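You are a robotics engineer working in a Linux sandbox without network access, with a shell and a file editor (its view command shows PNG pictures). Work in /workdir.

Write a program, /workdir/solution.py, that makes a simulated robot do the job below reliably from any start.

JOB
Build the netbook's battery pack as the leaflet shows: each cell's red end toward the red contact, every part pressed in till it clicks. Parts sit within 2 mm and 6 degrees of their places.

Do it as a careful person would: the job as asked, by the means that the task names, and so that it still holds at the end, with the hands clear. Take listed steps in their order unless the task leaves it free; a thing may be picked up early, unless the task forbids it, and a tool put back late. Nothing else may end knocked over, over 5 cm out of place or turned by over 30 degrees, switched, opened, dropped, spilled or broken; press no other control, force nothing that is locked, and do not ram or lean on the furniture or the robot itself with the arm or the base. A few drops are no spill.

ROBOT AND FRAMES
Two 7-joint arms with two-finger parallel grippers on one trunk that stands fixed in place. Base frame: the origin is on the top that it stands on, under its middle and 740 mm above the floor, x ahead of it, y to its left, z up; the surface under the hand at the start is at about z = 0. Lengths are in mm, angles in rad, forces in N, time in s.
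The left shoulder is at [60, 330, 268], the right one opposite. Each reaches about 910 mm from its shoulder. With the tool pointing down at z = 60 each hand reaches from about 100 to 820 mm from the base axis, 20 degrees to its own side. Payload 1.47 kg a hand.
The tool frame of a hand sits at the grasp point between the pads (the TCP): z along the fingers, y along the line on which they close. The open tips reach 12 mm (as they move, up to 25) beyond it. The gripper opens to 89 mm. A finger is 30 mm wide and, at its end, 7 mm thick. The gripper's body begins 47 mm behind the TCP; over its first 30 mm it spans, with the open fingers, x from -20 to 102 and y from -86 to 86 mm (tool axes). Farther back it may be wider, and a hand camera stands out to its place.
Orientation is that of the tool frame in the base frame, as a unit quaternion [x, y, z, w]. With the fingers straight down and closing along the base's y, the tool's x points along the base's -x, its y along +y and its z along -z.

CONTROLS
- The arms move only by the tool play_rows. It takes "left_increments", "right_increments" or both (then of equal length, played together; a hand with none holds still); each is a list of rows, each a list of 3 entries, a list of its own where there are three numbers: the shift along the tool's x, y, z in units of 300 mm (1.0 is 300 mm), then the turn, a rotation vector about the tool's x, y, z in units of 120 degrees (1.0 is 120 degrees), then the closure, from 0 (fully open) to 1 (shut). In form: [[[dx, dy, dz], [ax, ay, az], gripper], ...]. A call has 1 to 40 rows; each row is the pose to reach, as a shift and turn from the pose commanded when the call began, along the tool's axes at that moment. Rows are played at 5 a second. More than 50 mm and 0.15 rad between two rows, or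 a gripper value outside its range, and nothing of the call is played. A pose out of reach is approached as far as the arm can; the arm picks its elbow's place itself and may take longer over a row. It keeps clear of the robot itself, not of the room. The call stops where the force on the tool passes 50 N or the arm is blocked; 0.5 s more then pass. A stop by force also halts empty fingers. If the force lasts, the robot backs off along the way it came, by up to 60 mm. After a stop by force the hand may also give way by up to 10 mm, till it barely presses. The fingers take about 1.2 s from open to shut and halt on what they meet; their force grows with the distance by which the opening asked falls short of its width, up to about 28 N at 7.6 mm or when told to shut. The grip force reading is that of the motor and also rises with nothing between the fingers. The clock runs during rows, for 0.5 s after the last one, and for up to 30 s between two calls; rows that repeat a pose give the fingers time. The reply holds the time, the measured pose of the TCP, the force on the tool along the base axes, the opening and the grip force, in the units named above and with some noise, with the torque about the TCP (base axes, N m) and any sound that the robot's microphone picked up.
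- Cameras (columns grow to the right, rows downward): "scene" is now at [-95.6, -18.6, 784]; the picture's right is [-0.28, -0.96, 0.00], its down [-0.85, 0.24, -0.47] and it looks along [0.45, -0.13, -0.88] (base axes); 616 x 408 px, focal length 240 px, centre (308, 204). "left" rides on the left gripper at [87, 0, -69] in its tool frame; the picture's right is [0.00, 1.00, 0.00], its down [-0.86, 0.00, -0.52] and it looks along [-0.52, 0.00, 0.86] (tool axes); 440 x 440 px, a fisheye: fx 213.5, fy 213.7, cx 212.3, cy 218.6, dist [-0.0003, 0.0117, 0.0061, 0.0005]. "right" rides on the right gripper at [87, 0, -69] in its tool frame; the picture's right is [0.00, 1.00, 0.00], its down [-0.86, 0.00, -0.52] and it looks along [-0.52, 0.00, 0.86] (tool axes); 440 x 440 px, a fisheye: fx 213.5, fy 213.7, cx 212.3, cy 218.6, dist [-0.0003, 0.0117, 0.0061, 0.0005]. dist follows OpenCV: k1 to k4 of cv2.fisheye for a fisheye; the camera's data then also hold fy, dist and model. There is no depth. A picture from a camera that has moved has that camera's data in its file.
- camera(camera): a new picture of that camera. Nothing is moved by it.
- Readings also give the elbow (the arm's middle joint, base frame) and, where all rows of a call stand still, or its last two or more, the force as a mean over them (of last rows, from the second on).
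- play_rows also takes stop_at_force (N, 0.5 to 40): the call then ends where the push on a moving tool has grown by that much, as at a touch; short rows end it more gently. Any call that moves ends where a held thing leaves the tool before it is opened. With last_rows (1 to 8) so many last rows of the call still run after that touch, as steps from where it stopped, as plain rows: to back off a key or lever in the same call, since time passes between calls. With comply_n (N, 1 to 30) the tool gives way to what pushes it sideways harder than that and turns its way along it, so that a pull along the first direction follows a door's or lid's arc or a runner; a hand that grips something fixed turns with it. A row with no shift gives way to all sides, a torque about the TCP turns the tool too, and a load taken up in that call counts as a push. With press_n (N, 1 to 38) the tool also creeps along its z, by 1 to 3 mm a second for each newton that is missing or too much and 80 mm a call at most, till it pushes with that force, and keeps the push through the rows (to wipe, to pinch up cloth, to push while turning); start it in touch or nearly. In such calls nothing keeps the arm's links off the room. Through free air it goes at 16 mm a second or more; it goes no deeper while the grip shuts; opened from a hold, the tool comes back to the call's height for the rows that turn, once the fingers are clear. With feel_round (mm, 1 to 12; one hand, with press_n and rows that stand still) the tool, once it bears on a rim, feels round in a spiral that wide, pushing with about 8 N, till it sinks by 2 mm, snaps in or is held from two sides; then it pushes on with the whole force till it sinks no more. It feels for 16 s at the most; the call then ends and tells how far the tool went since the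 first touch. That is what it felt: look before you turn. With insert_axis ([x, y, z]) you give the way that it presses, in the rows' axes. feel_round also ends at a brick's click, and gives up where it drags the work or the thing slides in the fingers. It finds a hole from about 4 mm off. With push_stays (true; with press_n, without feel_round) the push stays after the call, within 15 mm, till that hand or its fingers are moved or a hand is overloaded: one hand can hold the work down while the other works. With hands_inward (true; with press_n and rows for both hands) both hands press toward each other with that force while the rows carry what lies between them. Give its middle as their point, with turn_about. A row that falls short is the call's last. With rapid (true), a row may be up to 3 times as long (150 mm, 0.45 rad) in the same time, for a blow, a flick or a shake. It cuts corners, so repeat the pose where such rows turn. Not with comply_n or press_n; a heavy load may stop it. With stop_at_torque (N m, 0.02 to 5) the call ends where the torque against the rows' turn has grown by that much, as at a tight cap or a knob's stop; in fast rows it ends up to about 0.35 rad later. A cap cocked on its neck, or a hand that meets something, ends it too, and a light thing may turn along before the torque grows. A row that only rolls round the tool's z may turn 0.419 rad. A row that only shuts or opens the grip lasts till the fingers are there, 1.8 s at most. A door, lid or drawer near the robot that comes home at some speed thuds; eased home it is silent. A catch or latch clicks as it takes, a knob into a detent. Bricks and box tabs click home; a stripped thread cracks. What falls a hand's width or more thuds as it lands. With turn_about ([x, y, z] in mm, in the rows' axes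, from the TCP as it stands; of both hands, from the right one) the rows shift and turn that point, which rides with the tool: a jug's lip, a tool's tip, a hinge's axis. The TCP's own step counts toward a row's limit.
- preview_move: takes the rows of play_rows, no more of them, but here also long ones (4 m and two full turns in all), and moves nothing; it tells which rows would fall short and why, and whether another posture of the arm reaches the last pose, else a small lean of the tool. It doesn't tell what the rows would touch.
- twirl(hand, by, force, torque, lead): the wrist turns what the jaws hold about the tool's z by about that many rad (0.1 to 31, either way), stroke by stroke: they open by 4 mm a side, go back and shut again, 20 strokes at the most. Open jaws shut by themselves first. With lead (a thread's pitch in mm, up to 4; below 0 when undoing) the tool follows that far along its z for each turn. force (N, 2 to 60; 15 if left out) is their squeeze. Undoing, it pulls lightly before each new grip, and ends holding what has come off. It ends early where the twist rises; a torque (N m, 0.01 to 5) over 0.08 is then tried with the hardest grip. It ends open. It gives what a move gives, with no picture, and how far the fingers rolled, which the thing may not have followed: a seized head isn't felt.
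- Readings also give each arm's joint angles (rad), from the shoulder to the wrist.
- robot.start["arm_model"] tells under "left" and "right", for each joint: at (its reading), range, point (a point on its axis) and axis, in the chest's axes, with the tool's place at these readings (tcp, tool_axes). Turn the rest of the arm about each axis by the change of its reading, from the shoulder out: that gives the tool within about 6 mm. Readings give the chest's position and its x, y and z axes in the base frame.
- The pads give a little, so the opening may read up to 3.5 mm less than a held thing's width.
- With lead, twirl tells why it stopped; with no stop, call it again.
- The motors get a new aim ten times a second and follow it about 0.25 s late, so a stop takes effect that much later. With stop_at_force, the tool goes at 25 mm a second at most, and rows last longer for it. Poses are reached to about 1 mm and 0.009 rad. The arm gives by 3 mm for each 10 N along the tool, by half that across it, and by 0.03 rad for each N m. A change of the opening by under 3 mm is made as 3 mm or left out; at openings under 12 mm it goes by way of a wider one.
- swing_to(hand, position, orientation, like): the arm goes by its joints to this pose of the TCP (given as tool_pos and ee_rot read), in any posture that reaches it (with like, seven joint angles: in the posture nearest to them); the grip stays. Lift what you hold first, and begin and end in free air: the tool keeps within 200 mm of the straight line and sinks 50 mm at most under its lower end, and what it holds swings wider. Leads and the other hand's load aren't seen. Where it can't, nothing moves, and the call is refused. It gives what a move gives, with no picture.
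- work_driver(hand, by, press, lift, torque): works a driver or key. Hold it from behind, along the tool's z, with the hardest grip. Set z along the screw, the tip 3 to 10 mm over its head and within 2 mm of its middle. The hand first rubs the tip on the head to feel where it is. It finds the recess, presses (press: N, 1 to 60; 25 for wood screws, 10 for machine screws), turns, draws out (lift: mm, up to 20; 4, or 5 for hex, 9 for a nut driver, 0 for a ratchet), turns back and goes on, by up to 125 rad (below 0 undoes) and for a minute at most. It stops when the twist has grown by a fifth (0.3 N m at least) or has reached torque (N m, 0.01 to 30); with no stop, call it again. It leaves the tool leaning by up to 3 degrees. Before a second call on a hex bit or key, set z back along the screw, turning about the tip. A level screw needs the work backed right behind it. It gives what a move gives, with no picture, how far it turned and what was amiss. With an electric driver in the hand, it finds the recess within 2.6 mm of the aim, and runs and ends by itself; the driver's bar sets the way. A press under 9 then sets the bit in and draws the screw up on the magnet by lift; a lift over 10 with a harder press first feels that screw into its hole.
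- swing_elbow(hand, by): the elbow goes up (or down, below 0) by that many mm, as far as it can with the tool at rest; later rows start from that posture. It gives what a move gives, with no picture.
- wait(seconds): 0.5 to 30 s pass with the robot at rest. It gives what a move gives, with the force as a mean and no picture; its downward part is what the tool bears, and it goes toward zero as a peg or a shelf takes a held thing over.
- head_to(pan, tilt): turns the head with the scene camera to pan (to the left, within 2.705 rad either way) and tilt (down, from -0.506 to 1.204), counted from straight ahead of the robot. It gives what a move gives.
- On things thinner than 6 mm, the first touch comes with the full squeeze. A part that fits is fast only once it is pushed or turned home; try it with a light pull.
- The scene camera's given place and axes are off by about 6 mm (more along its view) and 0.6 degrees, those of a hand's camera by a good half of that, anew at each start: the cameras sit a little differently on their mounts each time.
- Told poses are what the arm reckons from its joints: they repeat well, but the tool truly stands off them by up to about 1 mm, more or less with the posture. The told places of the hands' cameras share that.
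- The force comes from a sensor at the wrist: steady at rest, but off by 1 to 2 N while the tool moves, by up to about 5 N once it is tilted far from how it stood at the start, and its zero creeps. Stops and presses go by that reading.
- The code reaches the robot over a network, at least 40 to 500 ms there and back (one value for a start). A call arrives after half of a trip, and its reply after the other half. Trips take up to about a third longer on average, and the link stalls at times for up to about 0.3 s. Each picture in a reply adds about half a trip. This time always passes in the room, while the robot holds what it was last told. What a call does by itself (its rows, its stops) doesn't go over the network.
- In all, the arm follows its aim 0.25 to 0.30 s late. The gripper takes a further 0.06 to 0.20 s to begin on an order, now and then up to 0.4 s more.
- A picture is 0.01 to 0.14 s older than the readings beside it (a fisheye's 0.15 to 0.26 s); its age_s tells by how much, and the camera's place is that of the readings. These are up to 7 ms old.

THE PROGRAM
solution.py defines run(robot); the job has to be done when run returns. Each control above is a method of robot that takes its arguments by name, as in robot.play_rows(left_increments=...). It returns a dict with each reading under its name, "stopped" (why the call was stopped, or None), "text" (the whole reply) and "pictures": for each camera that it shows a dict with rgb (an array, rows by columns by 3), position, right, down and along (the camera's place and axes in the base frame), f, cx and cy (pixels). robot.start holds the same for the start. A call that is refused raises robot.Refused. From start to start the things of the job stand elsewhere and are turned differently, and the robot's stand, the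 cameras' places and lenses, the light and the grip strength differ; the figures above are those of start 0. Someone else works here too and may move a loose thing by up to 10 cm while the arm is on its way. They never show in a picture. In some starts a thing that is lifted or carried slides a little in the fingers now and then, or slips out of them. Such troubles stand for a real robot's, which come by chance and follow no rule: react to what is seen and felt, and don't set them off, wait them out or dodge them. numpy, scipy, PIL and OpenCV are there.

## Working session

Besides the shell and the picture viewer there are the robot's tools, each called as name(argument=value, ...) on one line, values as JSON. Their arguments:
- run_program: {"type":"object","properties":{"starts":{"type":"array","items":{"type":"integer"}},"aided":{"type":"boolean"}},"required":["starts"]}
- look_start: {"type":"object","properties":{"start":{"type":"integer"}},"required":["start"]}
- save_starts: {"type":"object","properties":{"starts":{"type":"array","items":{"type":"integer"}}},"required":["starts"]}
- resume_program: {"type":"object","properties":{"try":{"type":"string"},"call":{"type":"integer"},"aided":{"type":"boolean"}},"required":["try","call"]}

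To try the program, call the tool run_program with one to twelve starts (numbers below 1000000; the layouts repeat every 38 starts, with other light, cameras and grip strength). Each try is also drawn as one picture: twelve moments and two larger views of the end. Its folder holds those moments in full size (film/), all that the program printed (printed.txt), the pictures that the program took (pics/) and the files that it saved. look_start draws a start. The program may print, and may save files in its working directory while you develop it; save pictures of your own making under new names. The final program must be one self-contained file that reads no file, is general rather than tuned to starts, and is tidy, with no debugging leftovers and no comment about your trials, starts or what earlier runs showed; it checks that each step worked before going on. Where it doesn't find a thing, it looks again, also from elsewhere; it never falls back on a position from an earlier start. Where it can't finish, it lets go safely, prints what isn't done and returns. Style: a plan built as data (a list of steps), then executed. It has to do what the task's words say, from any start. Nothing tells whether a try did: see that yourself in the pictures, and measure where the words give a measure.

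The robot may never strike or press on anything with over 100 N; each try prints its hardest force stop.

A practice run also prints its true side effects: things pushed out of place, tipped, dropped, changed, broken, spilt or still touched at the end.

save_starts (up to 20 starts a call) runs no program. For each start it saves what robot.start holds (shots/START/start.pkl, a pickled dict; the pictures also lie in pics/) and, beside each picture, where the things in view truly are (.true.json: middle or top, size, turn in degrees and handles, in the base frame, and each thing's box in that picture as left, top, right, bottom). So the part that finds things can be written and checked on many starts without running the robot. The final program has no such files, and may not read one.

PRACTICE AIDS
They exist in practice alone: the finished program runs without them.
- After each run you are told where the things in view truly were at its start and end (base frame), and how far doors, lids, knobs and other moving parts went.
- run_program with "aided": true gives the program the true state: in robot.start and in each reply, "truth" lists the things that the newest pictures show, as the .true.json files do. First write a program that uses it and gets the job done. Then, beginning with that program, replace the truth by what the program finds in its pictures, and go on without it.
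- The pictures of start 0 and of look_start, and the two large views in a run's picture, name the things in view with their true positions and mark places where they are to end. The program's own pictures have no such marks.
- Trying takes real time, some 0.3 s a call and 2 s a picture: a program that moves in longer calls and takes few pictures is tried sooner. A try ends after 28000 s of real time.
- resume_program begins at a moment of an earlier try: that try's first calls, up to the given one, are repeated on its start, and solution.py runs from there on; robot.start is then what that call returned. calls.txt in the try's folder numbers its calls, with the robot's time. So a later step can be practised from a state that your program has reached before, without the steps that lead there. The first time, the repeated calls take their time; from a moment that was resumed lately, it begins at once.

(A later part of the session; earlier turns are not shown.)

```bash
cd /workdir && grep -vE " rows " runs/031_start114/log.txt | sed -n '/find protection/,/PRESS/p' | grep -vE "swing" | head -42 | cut -c1-175; echo; grep -vE " rows | swing " runs/031_start124/log.txt | sed -n '/find protection/,/blade/p' | head -64 | cut -c1-165
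```

```text
#48 85s   find protection board 0.52 [266.4, 253.0, 3.8] x[1.0, 0.05, 0.0] z[0.05, -1.0, -0.01] err[0.4, 0.0, 0.8] true yaw3.0 tilt90 34s
#48 85s locate left 
#54 122s   find protection board 0.73 [267.2, 253.1, 3.1] x[1.0, 0.05, -0.01] z[0.05, -1.0, -0.0] err[1.2, 0.1, 0.1] true yaw3.0 tilt90 1s
#54 122s nudge left 
#61 136s ===== protection board cpu 118
#61 136s locate left 
#69 150s   find protection board 0.61 [252.6, 253.0, 3.6] x[1.0, 0.05, -0.0] z[0.05, -1.0, 0.01] err[0.6, 0.0, 0.6] true yaw3.0 tilt90 1s
#69 150s nudge left 
#78 164s ===== protection board cpu 122
#78 164s locate left 
#85 174s   find protection board 0.67 [238.0, 252.4, 3.7] x[1.0, 0.04, 0.0] z[0.04, -1.0, -0.02] err[1.0, -0.6, 0.7] true yaw3.0 tilt90 1s
#85 174s nudge left 
#92 187s ===== protection board cpu 125
#92 187s locate left 
#100 198s   find protection board 0.55 [222.0, 251.4, 3.5] x[1.0, 0.06, -0.0] z[0.06, -1.0, -0.0] err[1.0, -0.6, 0.5] true yaw3.0 tilt90 2s
#100 198s nudge left 
#101 202s SETBACK nudge the left hand cannot get there
#101 202s back_off 
#101 202s ===== protection board cpu 130
#101 202s locate left 
#108 214s   find protection board 0.58 [222.0, 252.0, 2.7] x[1.0, 0.05, 0.0] z[0.05, -1.0, -0.0] err[1.0, -0.0, -0.3] true yaw3.0 tilt90 3s
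#108 214s nudge left 
#109 218s SETBACK nudge the left hand cannot get there
#109 218s back_off 
#110 221s ===== protection board cpu 136
#110 221s locate right 
#117 234s   find protection board 0.76 [222.0, 253.0, 3.8] x[1.0, 0.05, -0.01] z[0.05, -1.0, -0.0] err[1.0, 1.0, 0.8] true yaw3.0 tilt90 1s
#117 234s nudge right 
#124 249s ===== protection board cpu 140
#124 249s locate left 
#133 267s   find protection board 0.59 [201.1, 251.9, 3.4] x[1.0, 0.05, -0.01] z[0.05, -1.0, 0.01] err[1.1, -0.1, 0.4] true yaw3.0 tilt90 2s
#133 267s nudge left 
#134 271s SETBACK nudge the left hand cannot get there
#134 271s back_off 
#135 273s ===== protection board cpu 144
#135 273s locate left 
#141 290s   find protection board 0.57 [200.9, 251.9, 3.2] x[1.0, 0.05, -0.01] z[0.05, -1.0, 0.01] err[0.9, -0.1, 0.2] true yaw3.0 tilt90 2s
#141 290s nudge left 
#142 293s SETBACK nudge the left hand cannot get there
#142 293s back_off 
#143 297s ===== protection board cpu 149
#143 297s locate right 

#48 93s   find protection board 0.57 [282.8, 286.5, 15.2] x[-0.35, 0.91, -0.22] z[0.93, 0.35, -0.07] err[-0.2, -0.5, 0.2] true yaw111.0 tilt94 30s
#48 93s locate left 
#54 131s   find protection board 0.64 [283.1, 286.6, 15.0] x[-0.35, 0.91, -0.21] z[0.94, 0.35, -0.07] err[0.1, -0.4, -0.0] true yaw111.0 tilt94 1s
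#54 131s pick left 
#54 131s   orient kept 0.0
#58 139s   pick sup [0.68, 0.76, 0.82] moved [0.1, 0.1, -0.1, -0.2, 0.1, -0.0] err[-0.0, -0.3, 0.1] true yaw111.0 tilt94 lens[-0.1, -0.1, -0.1, 0.0, -0.0, -0.0] lens
#58 139s close_on left w19.0 gap5 cost2.6 tool [-45.6, 25.2, 0.0] x[0.97, 0.26, 0.0] z[0.26, -0.97, 0.0]
#63 147s ===== protection board cpu 112
#63 147s inspect left 
#63 147s present left 
#69 162s   orient kept 0.0
#69 162s SETBACK inspect the plug of the protection board is not to be seen
#69 162s back_off 
#69 162s ===== protection board cpu 114
#69 162s inspect left 
#71 167s present left 
#76 176s   orient kept 0.0
#76 176s SETBACK inspect the plug of the protection board is not to be seen
#76 176s back_off 
#78 182s ===== protection board cpu 116
#78 182s inspect left 
#78 182s present left 
#83 192s   orient kept 0.0
#83 192s SETBACK inspect the plug of the protection board is not to be seen
#83 192s back_off 
#85 197s ===== protection board cpu 118
#85 197s lay_down left 
#89 208s ===== protection board cpu 119
#89 208s locate right 
#96 222s   find protection board 0.71 [179.0, -34.4, 15.4] x[0.0, 1.0, -0.0] z[1.0, -0.0, 0.02] err[-0.0, 0.6, 0.4] true yaw90.0 tilt90 1s
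#96 222s pick right 
#96 222s   orient kept 0.0
#100 231s   pick sup [0.64, 0.75, 0.8] moved [-0.1, -0.2, 0.4, -0.7, -0.1, -0.0] err[0.4, 0.5, 0.2] true yaw90.0 tilt90 lens[-0.1, -0.2, -0.2, 0.0, 0.0, -0.0] lens[-
#100 231s close_on right w19.0 gap5 cost2.6 tool [45.0, 24.4, 0.0] x[1.0, 0.0, 0.0] z[0.0, -1.0, 0.0]
#104 239s ===== protection board cpu 123
#104 239s inspect right 
#104 239s present right 
#105 242s SETBACK present the protection board slipped out of the right hand
#105 242s SETBACK inspect the protection board slipped out of the right hand
#105 242s back_off 
#105 242s ===== protection board cpu 124
#105 242s locate right 
#111 252s   find protection board 0.64 [202.0, -14.0, 15.3] x[0.05, 1.0, 0.0] z[1.0, -0.05, 0.0] err[0.0, 1.0, 0.3] true yaw87.0 tilt90 1s
#111 252s pick right 
#111 252s   orient kept 0.0
#116 260s   pick sup [0.82, 0.52, 0.83] moved [-0.2, -0.1, -0.1, -0.1, -0.2, -0.1] err[-0.1, 0.8, 0.2] true yaw87.0 tilt90 lens[-0.1, -0.1, -0.0, 0.0, -0.0, 0.0] len
#116 260s close_on right w19.0 gap5 cost2.8 tool [-24.0, 24.4, 0.0] x[1.0, 0.0, 0.0] z[0.0, -1.0, 0.0]
#120 268s ===== protection board cpu 127
#120 268s inspect right 
#120 268s present right 
#124 275s   orient kept 1.01
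#124 275s ===== protection board cpu 128
#124 275s hand_over right 
#125 278s present right 
#132 286s   gauge sup [0.57, 0.27] moved [-0.0, 0.3, -0.1, 0.1, -0.5, 0.2] err[0.4, 0.3, 0.5] true yaw90.0 tilt45 lens[0.1, -0.0, 0.1, 0.0, 0.0, -0.0] lens[0.9, 0.2,
#132 286s   gauge sup [0.56, 0.26] moved [0.0, 0.2, -0.1, 0.0, -0.5, 0.2] err[0.5, 0.3, 0.4] true yaw90.0 tilt45 lens[0.1, -0.1, 0.1, 0.0, 0.0, -0.0] lens[0.8, 0.2, 
#132 286s   orient FLIPPED 1.04
#132 286s SETBACK hand_over the protection board has to be turned round
#132 286s back_off 
#132 286s ===== protection board cpu 129
#132 286s hand_over right 
#133 290s present right 
#140 298s   gauge sup [0.0, 0.29] moved [-0.5, -2.6, 0.0, -0.3, -0.1, 0.2] err[-2.0, 0.5, 1.9] true yaw90.0 tilt45 lens[-0.0, -0.0, 0.0, 0.0, -0.0, 0.0] lens[-0.2, -
#140 298s   gauge sup [0.0, 0.24] moved [-0.1, -0.8, -0.0, -0.1, -0.1, 0.1] err[-0.7, 0.2, 0.6] true yaw90.0 tilt45 lens[-0.0, -0.0, 0.0, 0.0, -0.0, 0.0] lens[-1.7, 
```

```bash
cd /workdir; ls; wc -l src/*; cat solution.py | head -40; ls runs | tail -15
```

```text
__pycache__
build.sh
c1.py
c10.py
c11.py
c12.py
c13.py
c2.py
c3.py
c4.py
c5.py
c6.py
c7.py
c8.py
c9.py
cal0.pkl
cal1.pkl
calib0.py
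calib1.py
data.py
dev.py
devrun.py
e1.py
e2.py
e3.py
ed.py
f1.py
f2.py
f3.py
f4.py
fake.py
fit0.py
g1.py
g2.py
g3.py
g4.py
g5.py
lg.py
lib0.py
mos.py
o1.py
o2.py
o3.py
o4.py
o5.py
o6.py
o7.py
off.py
pack.py
pack_v1.py
pics
rp.py
runs
s1.py
s10.py
s11.py
s12.py
s2.py
s3.py
s4.py
s5.py
s6.py
s7.py
s8.py
s9.py
shots
show0.py
solution.py
src
src_v026
start0
summ.py
t1.py
t2.py
t3.py
tp.py
tr.py
vd.py
vis0.py
wrap_plain.py
  129 src/10_geometry.py
  139 src/20_things.py
  340 src/30_vision.py
  152 src/40_arm.py
  119 src/45_grips.py
  187 src/50_rig.py
  357 src/60_skills.py
   94 src/70_plan.py
 1517 total
import sys; sys.path.insert(0,'/workdir')
import devrun
def run(robot):
    odd=int(robot.start['pictures']['scene']['rgb'].sum())%2
    devrun.main(robot,chaos={'*':0.1,'protection board':0.25} if odd else None,most=3)
026_start97
027_start94
028_start76
029_start76
030_start76
031_start114
031_start115
031_start122
031_start124
031_start130
031_start132
031_start138
031_start146
031_start148
031_start149
```

```bash
cd /workdir; cat src/10_geometry* src/20_things*
```

```text
"""Builds the netbook's battery pack.

Poses are 4x4 matrices in the robot's base frame, in mm. A box is the matrix that maps the cube
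[-1, 1]^3 onto it, so that it can be carried along by a pose like any other frame.
"""
import itertools
from contextlib import suppress
from dataclasses import dataclass
from functools import cache, partial

import cv2
import numpy as np
from numpy import radians
from numpy.linalg import inv, norm
from scipy.spatial import ConvexHull
from scipy.spatial.transform import Rotation

X, Y, Z = np.eye(3)


class Setback(Exception):
    """Something did not go as planned; the step may be tried again."""


class Refusal(Setback):
    """The robot has refused a call."""


# ---------------------------------------------------------------------------------- geometry

def pose(shift=(0, 0, 0), turn=(0, 0, 0)):
    """Poses from shifts and rotation vectors."""
    shift, turn = np.broadcast_arrays(np.asarray(shift, float), np.asarray(turn, float))
    out = np.tile(np.eye(4), shift.shape[:-1] + (1, 1))
    out[..., :3, :3] = Rotation.from_rotvec(turn.reshape(-1, 3).copy()).as_matrix().reshape(shift.shape + (3,))
    out[..., :3, 3] = shift
    return out


def spin(axis, degrees):
    return pose(turn=np.multiply.outer(radians(degrees), axis))


def frame(x, z, at=(0, 0, 0)):
    """Poses whose z axis lies along z, and whose x axis lies as near to x as it can."""
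    x, z, at = np.broadcast_arrays(x, unit(z), at)
    y = unit(np.cross(z, x))
    out = pose(at)
    out[..., :3, :3] = np.stack([np.cross(y, z), y, z], -1)
    return out


def unit(v):
    return v / np.maximum(norm(v, axis=-1, keepdims=True), 1e-9)


def place(T):
    return T[..., :3, 3]


def carry(T, points):
    return points @ T[:3, :3].T + T[:3, 3]


def turn_of(T):
    return Rotation.from_matrix(T[:3, :3]).as_rotvec()


def offset(a, b):
    """The shift and the turn, along the base's axes, that take pose a to pose b."""
    return np.r_[place(b) - place(a), turn_of(b @ inv(a))]


def moved(T, by):
    """Pose T after such a shift and turn."""
    return pose(place(T) + by[:3], by[3:]) @ pose(-place(T)) @ T


def box(x0, x1, y0, y1, z0, z1):
    out = np.diag([abs(x1 - x0) / 2, abs(y1 - y0) / 2, abs(z1 - z0) / 2, 1])
    out[:3, 3] = (x0 + x1) / 2, (y0 + y1) / 2, (z0 + z1) / 2
    return out


def block(size, at=(0, 0, 0)):
    return pose(at) @ np.diag([*np.divide(size, 2), 1])


def corners(b):
    return carry(b, np.array(list(itertools.product((-1., 1.), repeat=3))))


def bottom(b):
    return b[..., 2, 3] - abs(b[..., 2, :3]).sum(-1)


def top(b):
    return b[..., 2, 3] + abs(b[..., 2, :3]).sum(-1)


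def clearance(a, b, enough=20.):
    """The least gap between the boxes a (..., n) and b (..., m), counted up to `enough`."""
    size_a, size_b = norm(a[..., :3, :3], axis=-2), norm(b[..., :3, :3], axis=-2)
    axes_a, axes_b = a[..., :3, :3] / size_a[..., None, :], b[..., :3, :3] / size_b[..., None, :]
    apart = place(a)[..., :, None, :] - place(b)[..., None, :, :]
    local = np.einsum('...nmi,...mij->...nmj', apart, axes_b)
    gap = norm(np.maximum(abs(local) - size_b[..., None, :, :], 0), axis=-1) - norm(size_a, axis=-1)[..., None]
    near = np.nonzero(gap < enough)
    ea, eb = (np.broadcast_to(e, gap.shape + (3, 3))[near].swapaxes(1, 2)
              for e in (a[..., :, None, :3, :3], b[..., None, :, :3, :3]))
    ways = unit(np.concatenate([ea, eb, np.cross(ea[:, :, None], eb[:, None]).reshape(-1, 9, 3)], 1))
    spans = abs(ways @ np.concatenate([ea, eb], 1).swapaxes(1, 2)).sum(-1)
    splits = abs(ways @ apart[near][..., None])[..., 0] - spans
    gap[near] = np.where(spans > 1e-3, splits, -np.inf).max(-1)
    return gap.min((-1, -2), initial=enough)


def crosses(starts, ends, boxes):
    """Which of the line segments pass through one of the boxes."""
    into = inv(boxes)
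    a, b = (np.einsum('mij,...j->...mi', into[:, :3, :3], p) + into[:, :3, 3] for p in (starts, ends))
    way = np.where(abs(b - a) < 1e-9, 1e-9, b - a)
    low, high = (-1 - a) / way, (1 - a) / way
    enter, leave = np.minimum(low, high).max(-1), np.maximum(low, high).min(-1)
    return ((enter < leave) & (leave > 0) & (enter < 1)).any(-1)


def ramp(value, low, high):
    return np.clip((value - low) / (high - low), 0, 1)
# ------------------------------------------------------------------------------------ things

def dots(xs, ys, zs):
    return np.array(list(itertools.product(xs, ys, zs)), float)


def rod(length, radius):
    return np.array([carry(spin(X, a), np.array([s * length / 2, radius, 0])) for a in range(0, 360, 15) for s in (1, -1)])


@dataclass(eq=False)
class Mark:
    """What tells a part from itself turned by one of the `flips`: points that have a colour, and others that lack it."""
    flips: np.ndarray
    colour: str
    points: np.ndarray
    screen: tuple = ()      # boxes of the part that can hide the points
    foil: np.ndarray = None


@dataclass(eq=False)
class Kind:
    """A kind of part. Its x axis runs along it, y goes through its faces, and z is up once it is seated."""
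    name: str
    size: tuple
    depth: float            # how far below its top the finger tips hold it for seating
    turns: np.ndarray       # the turns that leave it as it is
    shape: dict             # its colours, each with the corners of the convex pieces that have it
    blind: tuple = ()       # boxes that hide those pieces from the sides where they have another colour
    mark: Mark = None

    @property
    def box(self):
        return block(self.size)

    @property
    def thin(self):
        return self.size[1] < 10

    def guess(self, at, slack):
        return Guess(at, slack, self.shape, self.blind)


def contact(colour, depth):
    strips = [corners(box(-17.5, 17.5, s * 2.1, s * 2.15, -4.5, 4.5)) for s in (1, -1)]
    return Kind(f'{colour} contact', (41, 5, 19), depth, spin(Z, [0, 180]),
                {colour: [corners(block((41, 4.2, 19)))], 'grey': strips}, [block((40, 3.8, 18))])


BLACK, RED, LINK = contact('black', 5.5), contact('red', 5.5), contact('yellow', 7)
CIRCUIT = Kind('protection board', (110, 7, 19), 8, spin(Z, [0]),
               {'circuit': [corners(box(-55, 55, 3.4, 3.5, -9.5, 9.5))],
                'lacquer': [corners(box(-55, 55, 0.5, 3.1, -9.5, 9.5))],
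                'white': [corners(box(36, 52, -3.5, 0.5, -2, 9))]},
               [box(-70, 70, 3.2, 3.3, -25, 10.5)],
               Mark(spin(np.array([Z, X, Y]), 180), 'light', dots((40, 44, 48), (-3.6,), (1, 3.5, 6)),
                    [box(-55, 55, 0.6, 3.5, -30, 30), box(34, 54, -3.5, 0.6, -4, 11)], dots((27, 29, 31), (0.4,), (-3, 0, 3))))
CONNECTOR = Kind('blade connector', (34, 7, 19), 7, spin(Z, [0, 180]), {'blue': [corners(block((34, 7, 19)))]}, (),
                 Mark(spin(Y, [180]), 'blue', dots(range(-12, 13), (-3.5, 3.5), (-4, -7)), [block((34, 6, 19))]))
CELL = Kind('cell', (65, 18, 18), 12, spin(X, np.arange(0, 360, 15)), {'cell': [rod(65, 9)]},
            [box(s * 32.6, s * 32.7, -15, 15, -15, 15) for s in (1, -1)],
            Mark(spin(Z, [180]), 'red', dots((24, 26, 28), (0,), (0,))))
LID = Kind('lid', (232, 58, 14), 10, spin(Z, [0]), {'grey': [corners(box(-116, 116, -29, 29, 6.9, 7))]}, (),
           Mark(spin(Z, [180]), 'grey', dots(range(68, 95, 2), (-8, -3, 2, 7), (7,))))


@dataclass(eq=False)
class Thing:
    kind: Kind
    pose: np.ndarray
    seated: bool = False
    doubtful: bool = False      # it is not known for certain how it lies

    @property
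    def box(self):
        return self.pose @ self.kind.box


# The fixtures and the furniture, in the frame of the work board: on the table, under the board's middle.
BOARD_TOP = 12.
BOARD = box(-150, 150, -380, 380, 0, BOARD_TOP)
NEST_MIDDLE = pose((-10, 0, 0))
NEST = NEST_MIDDLE @ np.array([box(s * 30, s * 37.7, -45.1, 45.1, 12, 20) for s in (1, -1)]
                              + [box(-22.1, 22.1, s * 117, s * 124.7, 12, 20) for s in (1, -1)])
HOLDERS = np.array([block((47.4, 12.8, 9), (75, y, 16.5)) for y in (170, 220, 270, 320)]
                   + [block((14.4, 117.4, 8.6), (-15, 245, 16.3)), block((14.4, 41.4, 8.6), (-85, 245, 16.3))])
CRADLES = np.array([block((20.6, 51.4, 8), (x, y, 16)) for x in (85, 10, -65) for y in (-195, -299.5)])
ROOM = np.array([box(-900, 900, -1500, 1500, -100, 0), BOARD,
                 box(380, 500, -1500, 1500, 0, 1500), box(-900, 900, 628, 700, 0, 1500),  # the walls
                 box(-900, 900, -900, -630, 0, 280)])                                  # the next bench
LEAF = spin(Y, 20) @ box(0, 0.1, -210, 210, 0, 282)     # the leaflet's face, from the middle of its foot
LEAFLET = np.array([pose((93, 0, 0)) @ spin(Z, turn) @ pose((-93, 0, 0)) @ spin(Y, 20) @ box(-3, 3, -215, 215, 0, 285)
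                    for turn in (0, 180)])
POLE = np.array([box(-100, 80, -35, 35, 0, 125), box(-130, 0, -30, 30, 0, 900)])
STRAYS = box(-900, 900, -900, 900, 0, 32)     # where a thing may lie that someone has moved
TRAY = np.array([box(-29.2, 29.2, -116, 116, 12, 23)]       # the shell from outside, in its own frame
                + [box(-25, 25, s * 110.5, s * 113.7, 12, 33.2) for s in (1, -1)])
SHELL = np.array([box(x0, x1, -116, 116, 12, z1) for x0, x1, z1 in  # its floor and walls
                  ((-29.2, 29.2, 14), (-29.2, -14.2, 23), (4.6, 6.9, 23), (25.8, 29.2, 23))] + [*TRAY[1:]])


def tops(boxes):
    """The top faces of upright boxes, as thin convex pieces."""
    return [corners(b @ box(-1, 1, -1, 1, 0.98, 1)) for b in boxes]


class Bench:
    """What is known of the scene."""

    def __init__(self):
        self.board = self.shell = self.leaflet = None
        self.things = []

    def furniture(self):
        """The table, the work board, and what stands round them."""
        return np.array([*self.board @ ROOM, *self.leaflet @ LEAFLET, *POLE])

    def clutter(self, but=()):
        """Everything that stands on the table or the work board."""
        loose = [t.box for t in self.things if t not in but]
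        return np.array([*self.board @ np.concatenate([HOLDERS, CRADLES, NEST]), *self.shell @ SHELL, *loose])

    def boxes(self, but=()):
        return np.concatenate([self.furniture(), self.clutter(but)])

    def loose(self, kind):
        return [thing for thing in self.things if thing.kind is kind and not thing.seated]

    def ground(self, points, things=()):
        """The height of what is under the points: one of the things, the shell, the work board or the table."""
        return np.max([top(b) * (abs(carry(inv(b), points * (1, 1, 0) + b[2, 3] * Z)) < 1).all(-1)
                       for b in (self.board @ BOARD, self.shell @ TRAY[0], *(thing.box for thing in things))], 0)

    def region(self, middle, reach):
        """The part of the table round a point in which things can lie: (x0, x1, y0, y1)."""
        x, y = middle[:2]
        return max(x - reach, 20), min(x + reach, self.board[0, 3] + 350), y - reach, y + reach
```

```bash
cd /workdir; cat src/30_vision*
```

```text
# ------------------------------------------------------------------------------------ seeing

SURE = 0.25     # how clearly a mark has to show before it is relied on
MAT = np.array([60., 95., 72.])
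COLOURS = {     # how like each colour a pixel is, from its warmth, its greenness and its lightness
    'green': lambda warm, green, light: ramp(green, 0.03, 0.1) * ramp(warm, 0.15, 0.05),
    'grey': lambda warm, green, light: ramp(np.hypot(green, warm / 2), 0.11, 0.05) * ramp(light, 50, 130),
    'white': lambda warm, green, light: ramp(np.hypot(green, warm / 3), 0.12, 0.07) * ramp(light, 60, 200),
    'light': lambda warm, green, light: np.log(light),
    'black': lambda warm, green, light: ramp(green, 0.11, 0.05) * ramp(light, 110, 45),
    'red': lambda warm, green, light: ramp(warm, 0.12, 0.3) * ramp(green, -0.04, -0.12),
    'yellow': lambda warm, green, light: ramp(warm, 0.14, 0.3) * ramp(green, 0, 0.05),
    'blue': lambda warm, green, light: ramp(warm, -0.14, -0.3) * ramp(green, -0.14, -0.09),
    'cell': lambda warm, green, light: ramp(green, 0, -0.11),
    'lacquer': lambda warm, green, light: ramp(green, 0.15, 0.2) * ramp(warm, 0.08, 0.03),
    'circuit': lambda warm, green, light: cv2.morphologyEx(
        ramp(green - 0.7 * warm, 0.155, 0.125) * ramp(green, 0.04, 0.075) * ramp(warm, 0.1, 0.05),
        cv2.MORPH_OPEN, np.ones((3, 3))),
}


@dataclass(eq=False)
class Guess:
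    """A pose known only roughly, to within `slack` (mm along, then degrees about its own axes).

    If it is the pose of something that can be seen, `shape` and `blind` are those of its kind."""
    pose: np.ndarray
    slack: tuple
    shape: dict = None
    blind: tuple = ()

    def __post_init__(self):
        self.prior = self.pose


class Shot:
    """A picture, and the place from which it was taken."""

    def __init__(self, picture, told, mount, cover):
        self.picture, self.told, self.mount, self.cover = picture, told, mount, cover
        self.wobble = Guess(np.eye(4), (0.4, 0.4, 0.4, 0.1, 0.1, 0.1))
        rgb = picture['rgb'].astype(np.float32)
        red, green, blue = rgb.transpose(2, 0, 1)
        mat = rgb[(green > 1.25 * red) & (green > 1.1 * blue) & (green > 30)]
        self.rgb = rgb * np.float32(MAT / np.median(mat, 0) if len(mat) > 1000 else 1)
        red, green, blue = cv2.GaussianBlur(self.rgb, (0, 0), 0.6).transpose(2, 0, 1)
        total = red + green + blue + 6
        self.tones = (red - blue) / total, (green - (red + blue) / 2) / total, total / 3
        self.maps = {}

    @property
    def camera(self):
        return self.told @ self.mount.pose @ self.wobble.pose

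    def likeness(self, colour):
        if colour not in self.maps:
            self.maps[colour] = COLOURS[colour](*self.tones).astype(np.float32)
        return self.maps[colour]

    def project(self, points):
        lens, local = self.picture, carry(inv(self.camera), points)
        if 'dist' in lens:
            angle = np.arctan2(norm(local[..., :2], axis=-1), local[..., 2])[..., None]
            flat = unit(local[..., :2]) * angle * np.polyval([*lens['dist'][::-1], 1], angle ** 2)
        else:
            flat = local[..., :2] / np.maximum(local[..., 2:], 1)
        return flat * (lens['f'], lens.get('fy', lens['f'])) + (lens['cx'], lens['cy'])

    def sees(self, points, cover=()):
        pixels, size = self.project(points), np.array(self.rgb.shape[1::-1])
        seen = ((pixels > 5) & (pixels < size - 6)).all(-1)
        if 'dist' in self.picture:
            seen &= norm(pixels - size / 2, axis=-1) < 0.5 * size[0]
        seen[seen] = ~crosses(points[seen], place(self.camera), np.array([*self.cover, *cover]))
        return seen

    @staticmethod
    def sample(image, pixels):
        return cv2.remap(image, pixels.astype(np.float32), None, cv2.INTER_LINEAR, borderMode=cv2.BORDER_REPLICATE)

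    def outline(self, body, colour, cover):
        """Points on the visible outline of a body's pieces of one colour, and for each the direction that leads out of it."""
        eye, points, normals, cones = place(self.camera), [np.zeros((0, 3))], [np.zeros((0, 3))], []
        blind = [body.pose @ b for b in body.blind]
        for piece in body.shape[colour]:
            vertices = np.vstack([carry(body.pose, piece), eye])
            if blind and crosses(vertices[:-1], eye, np.array(blind)).all():
                continue
            hull = ConvexHull(vertices)
            facing = (hull.simplices == len(piece)).any(1)
            cones.append(hull.equations[facing])
            for (a, b, _), plane in zip(vertices[np.sort(hull.simplices[facing])], cones[-1]):
                count = int(min(norm(b - a) / 2, 40)) + 1
                points.append(a + np.outer((np.arange(count) + 0.5) / count, b - a))
                normals.append(np.tile(plane[:3], (count, 1)))
        points, normals = np.vstack(points), np.vstack(normals)
        beside = points + 1.5 * normals
        free = self.sees(beside, cover) & self.sees(points, [*cover, *blind])
        for cone in cones:
            free &= (beside @ cone[:, :3].T + cone[:, 3]).max(1) > 0
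        return points[free], normals[free]

    def edges(self, colour, points, normals, reach):
        """How far (mm) outward of each point the colour ends, how clear that edge is, and a pixel's size there."""
        pixels = self.project(points)
        way = self.project(points + normals) - pixels
        grain = 1 / norm(way, axis=1)
        span = int(2 * (reach / np.median(grain) + 1))
        steps = np.arange(-span - 6, span + 7) / 2
        line = pixels[:, None] + unit(way)[:, None] * steps[:, None]
        like, rgb = self.sample(self.likeness(colour), line), self.sample(self.rgb, line)
        fall = cv2.filter2D(like, -1, np.array([[1, 1, 1, 1, 1, 0, 0, 0, -1, -1, -1, -1, -1]]) / 5)[:, 6:-6]
        change = cv2.filter2D(rgb, -1, np.array([[1, 2, 2, 0, -2, -2, -1]]) / 5)[:, 6:-6]
        if colour not in ('grey', 'black'):     # a change of shade alone counts for little
            hue = unit(np.einsum('nt,ntc->nc', like, rgb))[:, None]
            change = change - 0.85 * hue * (change * hue).sum(-1, keepdims=True)
        change = norm(change, axis=-1)
        steps, rows = steps[6:-6], np.arange(len(points))
        score = np.maximum(fall, 0) * np.sqrt(change) * np.exp(-(2 * steps / span) ** 2)
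        near = abs(steps - steps[score.argmax(1), None]) <= 1.5
        peak = np.maximum(change * near - 0.7 * (change * near).max(1, keepdims=True), 0) + 1e-6 * near
        return peak @ steps / peak.sum(1) * grain, np.maximum(fall[rows, score.argmax(1)], 0), grain


def adjust(bodies, shots, cover, reaches=(5, 3, 1.5, 1, 1), lenses=()):
    """Moves the bodies and the `lenses` till the outlines lie on the edges in the pictures."""
    guesses = [*bodies, *lenses]
    slots = {guess: slice(6 * i, 6 * i + 6) for i, guess in enumerate(guesses)}
    stiffness = np.concatenate([np.r_[g.slack[:3], radians(g.slack[3:])] for g in guesses]) ** -2.
    for reach in reaches:
        matrix = np.diag(stiffness)
        pull = stiffness * np.concatenate([offset(np.eye(4), inv(g.pose) @ g.prior) for g in guesses])
        for body, colour, shot in ((b, c, s) for b in bodies for c in b.shape for s in shots):
            points, normals = shot.outline(body, colour, cover)
            if len(points) < 3:
                continue
            miss, clear, grain = shot.edges(colour, points, normals, reach)
            rates = np.zeros((len(points), len(pull)))
            for guess, at in ((body, body.pose), (shot.mount, shot.camera), (shot.wobble, shot.camera)):
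                if guess in slots:
                    way = normals @ at[:3, :3] * (1 if guess is body else -1)
                    rates[:, slots[guess]] = np.hstack([way, np.cross(carry(inv(at), points), way)])
            weights = clear ** 2 / grain ** 2 / (1 + (miss / (0.4 * reach * np.maximum(1, grain))) ** 2)
            matrix += rates.T * weights @ rates
            pull += rates.T * weights @ miss
        step = np.linalg.solve(matrix, pull)
        for guess, slot in slots.items():
            guess.pose = guess.pose @ pose(*step[slot].reshape(2, 3))


def support(body, shots, cover):
    """How well the pictures bear out a body's outline, from 0 to 1."""
    total, weight = 0., 5.
    for colour, shot in itertools.product(body.shape, shots):
        points, normals = shot.outline(body, colour, cover)
        if len(points) >= 3:
            miss, clear, grain = shot.edges(colour, points, normals, 1.5)
            total += (clear / (1 + (miss / grain) ** 2) / grain).sum()
            weight += (1 / grain).sum()
    return total / weight


def rectangles(view, size, band, turns):
    """For each pixel of a view, how well a rectangle fits there, and at which of the turns it fits best."""
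    half = int(norm(size) / 2 + band) + 1
    along, across = np.mgrid[-half:half + 1, -half:half + 1]
    scores = []
    for turn in radians(turns):
        depth = np.minimum(size[0] / 2 - abs(along * np.cos(turn) + across * np.sin(turn)),
                           size[1] / 2 - abs(across * np.cos(turn) - along * np.sin(turn)))
        inside, outside = (depth > 0) & (depth < band), (depth < 0) & (depth > -band)
        scores.append(cv2.filter2D(view, -1, np.float32(inside / inside.sum() - outside / outside.sum())))
    return np.max(scores, 0), turns[np.argmax(scores, 0)]


def told_place(picture):
    return frame(picture['right'], picture['along'], picture['position'])


def find_board(picture):
    """The work board's pose, roughly, or None."""
    shot = Shot(picture, told_place(picture), Guess(np.eye(4), ()), [])
    points = dots(np.arange(-50, 800, 5), np.arange(-800, 800, 5), [BOARD_TOP]).reshape(170, 320, 3)
    view = shot.sample(shot.likeness('green'), shot.project(points))
    scores, turns = rectangles(view, 2 * BOARD.diagonal()[:2] / 5, 5, np.arange(-20, 21, 2))
    best = np.unravel_index(scores.argmax(), scores.shape)
    return pose(points[best] * (1, 1, 0)) @ spin(Z, turns[best]) if scores[best] > 0.2 else None


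def sightings(kind, colour, shot, ground, region, cover):
    """Yields (score, place, turn) for what may be a part of this kind, within a region (x0, x1, y0, y1)."""
    length, width, height = sorted(kind.size, reverse=True)
    grain = 1.5 if width < 30 else 3
    xs, ys = (np.arange(low - length / 2, high + length / 2, grain) for low, high in np.reshape(region, (2, 2)))
    points = np.stack(np.meshgrid(xs, ys, 0., indexing='ij'), -1)[:, :, 0]
    points[..., 2] = ground(points) + (height / 2 if kind is CELL else height)
    coarse = points[::3, ::3]
    steep = unit(place(shot.camera) - coarse)[..., 2] > 0.55
    steep[steep] = shot.sees(coarse[steep], cover)
    if not steep.any():
        return []
    seen = steep.repeat(3, 0).repeat(3, 1)[:len(xs), :len(ys)]
    window = np.ix_(seen.any(1), seen.any(0))
    points, seen = points[window], seen[window]
    view = shot.sample(shot.likeness(colour), shot.project(points)) * np.float32(seen)
    scores, turns = rectangles(view, np.array([length, width]) / grain, 7 / grain if kind is CIRCUIT else 4.5 / grain,
                               np.arange(0, 180, min(12, 600 / length)))
    peaks = (scores == cv2.dilate(scores, np.ones((9, 9)))) & (scores > 0.2)
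    return zip(scores[peaks], points[peaks], turns[peaks])


def rests(kind, spot, turn, eye, ground):
    """The ways in which a part may rest that was seen at this spot: lying, standing or leaning."""
    lying, height = spin(X, 90) if kind.thin else np.eye(4), min(kind.size)
    ways = [(lying, ground + height / 2, (5, 0.3, 5, 0.7, 10, 0.7) if kind.thin else (5, 5, 0.3, 0.7, 0.7, 10))]
    if kind.thin:
        ways.append((np.eye(4), ground + kind.size[2] / 2, (5, 5, 0.3, 0.7, 0.7, 10)))
    leans = [*spin(X, [0] if kind is CELL else [0, 35, -35]), *spin(Y, np.array([900, -900]) / kind.size[0])]
    ways += [(lean @ lying, (ground + BOARD_TOP + height) / 2 + rise, (5, 5, 5, 0.1 if kind is CELL else 20, 20, 20))
             for rise in (0, 9) for lean in leans]
    return [(pose(eye + (spot - eye) * (z - eye[2]) / (spot[2] - eye[2])) @ spin(Z, turn) @ way, slack) for way, z, slack in ways]


def berths(kind, bench):
    """The poses that a part has in the holders that are made for it."""
    if kind is CELL:
        return [(bench.board @ pose((*c[:2, 3], 26)) @ spin(Z, 90), (4, 0.5, 0.3, 0.1, 1, 1)) for c in CRADLES]
    return [(bench.board @ pose((*h[:2, 3], 24.5)) @ spin(Z, turn + 90 * (h[1, 1] > h[0, 0])), (1, 1, 0.3, 3, 1, 2))
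            for h in HOLDERS if abs(2 * h.diagonal()[:2].max() - kind.size[0] - 7) < 2 for turn in (0, 180)]


def orient(kind, at, shots, cover):
    """The pose of a part, turned round if its mark says so, and how sure that is (0 to 1)."""
    mark = kind.mark
    if not mark:
        return at, 0.

    def share(way, shot, points):
        points = carry(way, points)
        seen = shot.sees(points, [*cover, *(way @ b for b in mark.screen)])
        return shot.sample(shot.likeness(mark.colour), shot.project(points)[None])[0][seen].mean() if seen.sum() > 1 else np.nan

    shots = [shot for shot in shots if not kind.thin or abs(unit(place(shot.camera - at)) @ at[:3, 1]) > 0.3]
    ways, shares = [at, *at @ mark.flips], []
    for way in ways:
        likes = [share(way, shot, mark.points) - (0 if mark.foil is None else share(way, shot, mark.foil)) for shot in shots]
        shares.append(np.mean([like for like in likes if not np.isnan(like)] or 0.4))
    sure = np.ptp(np.sort(shares)[-2:])
    return ways[np.argmax(shares)] if sure > SURE * (kind is CIRCUIT) else at, sure


def sag(at, shot):
    """How far (mm) a contact's metal strip lies below the middle of its face; it is 0.25 mm nearer to the foot.

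    It is 0 where this cannot be told, for want of the green mat on both sides of the contact."""
    face, steps, middles = 2.1 * np.sign(carry(inv(at), place(shot.camera))[1]), np.arange(-2, 2.01, 0.1), []
    beside = carry(at, dots(range(-18, 19), [face], (-12, 12)))
    if shot.sample(shot.likeness('green'), shot.project(beside)[None]).mean() < 0.75:
        return 0.
    for half, xs, tint in ((9.3, np.arange(-18, 18.1, 0.5), (1, -0.7, 0)),      # the mat has none of this tint
                           (4.35, np.r_[-16.5:-14:0.5, -6:6:0.5, 14.5:17:0.5], (0, 0, 1))):
        lines = [carry(at, dots(xs, [face], side * (half + steps))).reshape(len(xs), -1, 3) for side in (1, -1)]
        fall = -np.gradient([shot.sample(shot.rgb, shot.project(line)).mean(0) @ tint for line in lines], axis=1)
        fall *= np.sign(fall.sum())
        peak = np.maximum(fall - 0.3 * fall.max(1, keepdims=True), 0) + 1e-9
        middles.append(np.subtract(*(peak @ steps / peak.sum(1))) / 2)
    return middles[0] - middles[1]


def fit(kind, start, slack, shots, bench, cover):
    """A part fitted to the pictures from a rough pose, and how well they bear it out."""
    views = [s for s in shots if unit(place(s.camera - start))[2] > 0.55 and s.sees(place(start)[None])[0]]
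    views = sorted(views, key=lambda s: norm(place(s.camera - start)))[:4]
    cover = cover[norm(place(cover - start), axis=1) < 250]
    guess = kind.guess(orient(kind, start, views, cover)[0], slack)
    adjust([guess], views, cover, (6, 4, 3, 2, 1))
    thing, score = Thing(kind, orient(kind, guess.pose, views, cover)[0]), support(guess, views, cover)
    if max(slack[:3]) <= 4:     # it is in a berth, where the protection board shows little but its dark faces
        score *= 1.8 if kind is CIRCUIT else 1
    else:                       # it should rest on something, and not be inside it
        gaps = np.array([clearance(thing.box[None], under, 5) for under in (*(bench.board @ ROOM[:2])[:, None], cover)])
        score *= 1 - 0.3 * ramp(gaps.min(), -1.5, -5)
        if min(slack[:3]) > 1:
            score *= 0.95 - 0.04 * np.sort(abs(gaps))[:2].sum()
    return score, thing


def find(kind, shots, bench, region, known, count=1, starts=(), seats=()):
    """The parts of a kind that the pictures show in a region, apart from the `known` things: (support, thing)."""
    cover = bench.clutter([t for t in bench.things if t not in known])
    tall = [*bench.furniture()[2:], *(t.box for t in known)]
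    if kind is LID and not any(t.seated for t in known):    # the empty shell looks like the lid
        tall.append(bench.shell @ block((60, 234, 110)))
    ground = partial(bench.ground, things=[t for t in known if t.kind is not kind])
    colours = list(kind.shape)[:2 if kind is CIRCUIT else 1]
    seen = [(*s, shot) for shot in shots for colour in colours for s in sightings(kind, colour, shot, ground, region, tall)]
    tries = [[(start, (5, 5, 5, 0.1 if kind is CELL else 10, 10, 10))] for start in starts]
    tries += [[(seat @ pose(Z), (1.5, 1, 1.5, 0.1 if kind is CELL else 3, 2, 1))] for seat in seats]
    tries += [[b] for b in berths(kind, bench) if (np.reshape(region, (2, 2)) - b[0][:2, 3:]).prod(1).max() < 0]
    spots = []      # the clearest ones; those on top of other things count for less
    for _, spot, turn, shot in sorted(seen, key=lambda s: -s[0] / (1 + (ground(s[1]) > bench.ground(s[1])))):
        if len(spots) < 2 * count + 2 and all(norm(spot - other) > 8 for other in spots):
            spots.append(spot)
            tries.append(rests(kind, spot, turn, place(shot.camera), ground(spot)))
    found = []
    for ways in tries:
        for number, (start, slack) in enumerate(ways):
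            if number > 1 and len(distinct([f for f in found if f[0] > 0.6], known)) >= count:
                break
            found.append(fit(kind, start, slack, shots, bench, cover))
    return distinct([f for f in found if f[0] > 0.2], known)[:count]


def distinct(found, known):
    """Those of the (support, thing) pairs that overlap neither a better one nor a known thing, the best first."""
    best = []
    for score, thing in sorted(found, key=lambda f: -f[0]):
        if all(clearance(thing.box[None], other.box[None]) > -3 for other in [*known, *(b[1] for b in best)]):
            best.append((score, thing))
    return best


def calibrate(shots, board):
    """Finds the cameras' places on the hands from their pictures of the fixtures; gives the board's pose."""
    mounts = list({shot.mount: 0 for shot in shots})
    guess = Guess(board, (20, 20, 0.01, 0.01, 0.01, 2), {'green': tops([BOARD])})
    adjust([guess], shots, (), (35, 25, 15, 10, 6, 4), mounts)
    guess.shape['grey'] = tops([*NEST_MIDDLE @ TRAY, *NEST, *HOLDERS])
    adjust([guess], shots, (), (6, 4, 3, 2), mounts)
    adjust([guess], shots, (), (1.5, 1, 1), mounts + [shot.wobble for shot in shots])
    return guess.pose, support(guess, shots, ())


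def find_leaflet(shots, board):
    """The pose of the leaflet, which stands somewhere behind the work board."""
    guesses = [Guess(board @ pose((175, y, 0)), (10, 30, 0.01, 0.01, 0.01, 2), {'white': [corners(LEAF)]})
               for y in range(-90, 91, 30)]
    for guess in guesses:
        adjust([guess], shots, (), (20, 12, 8, 4, 2))
    return max(guesses, key=lambda guess: support(guess, shots, ())).pose
```

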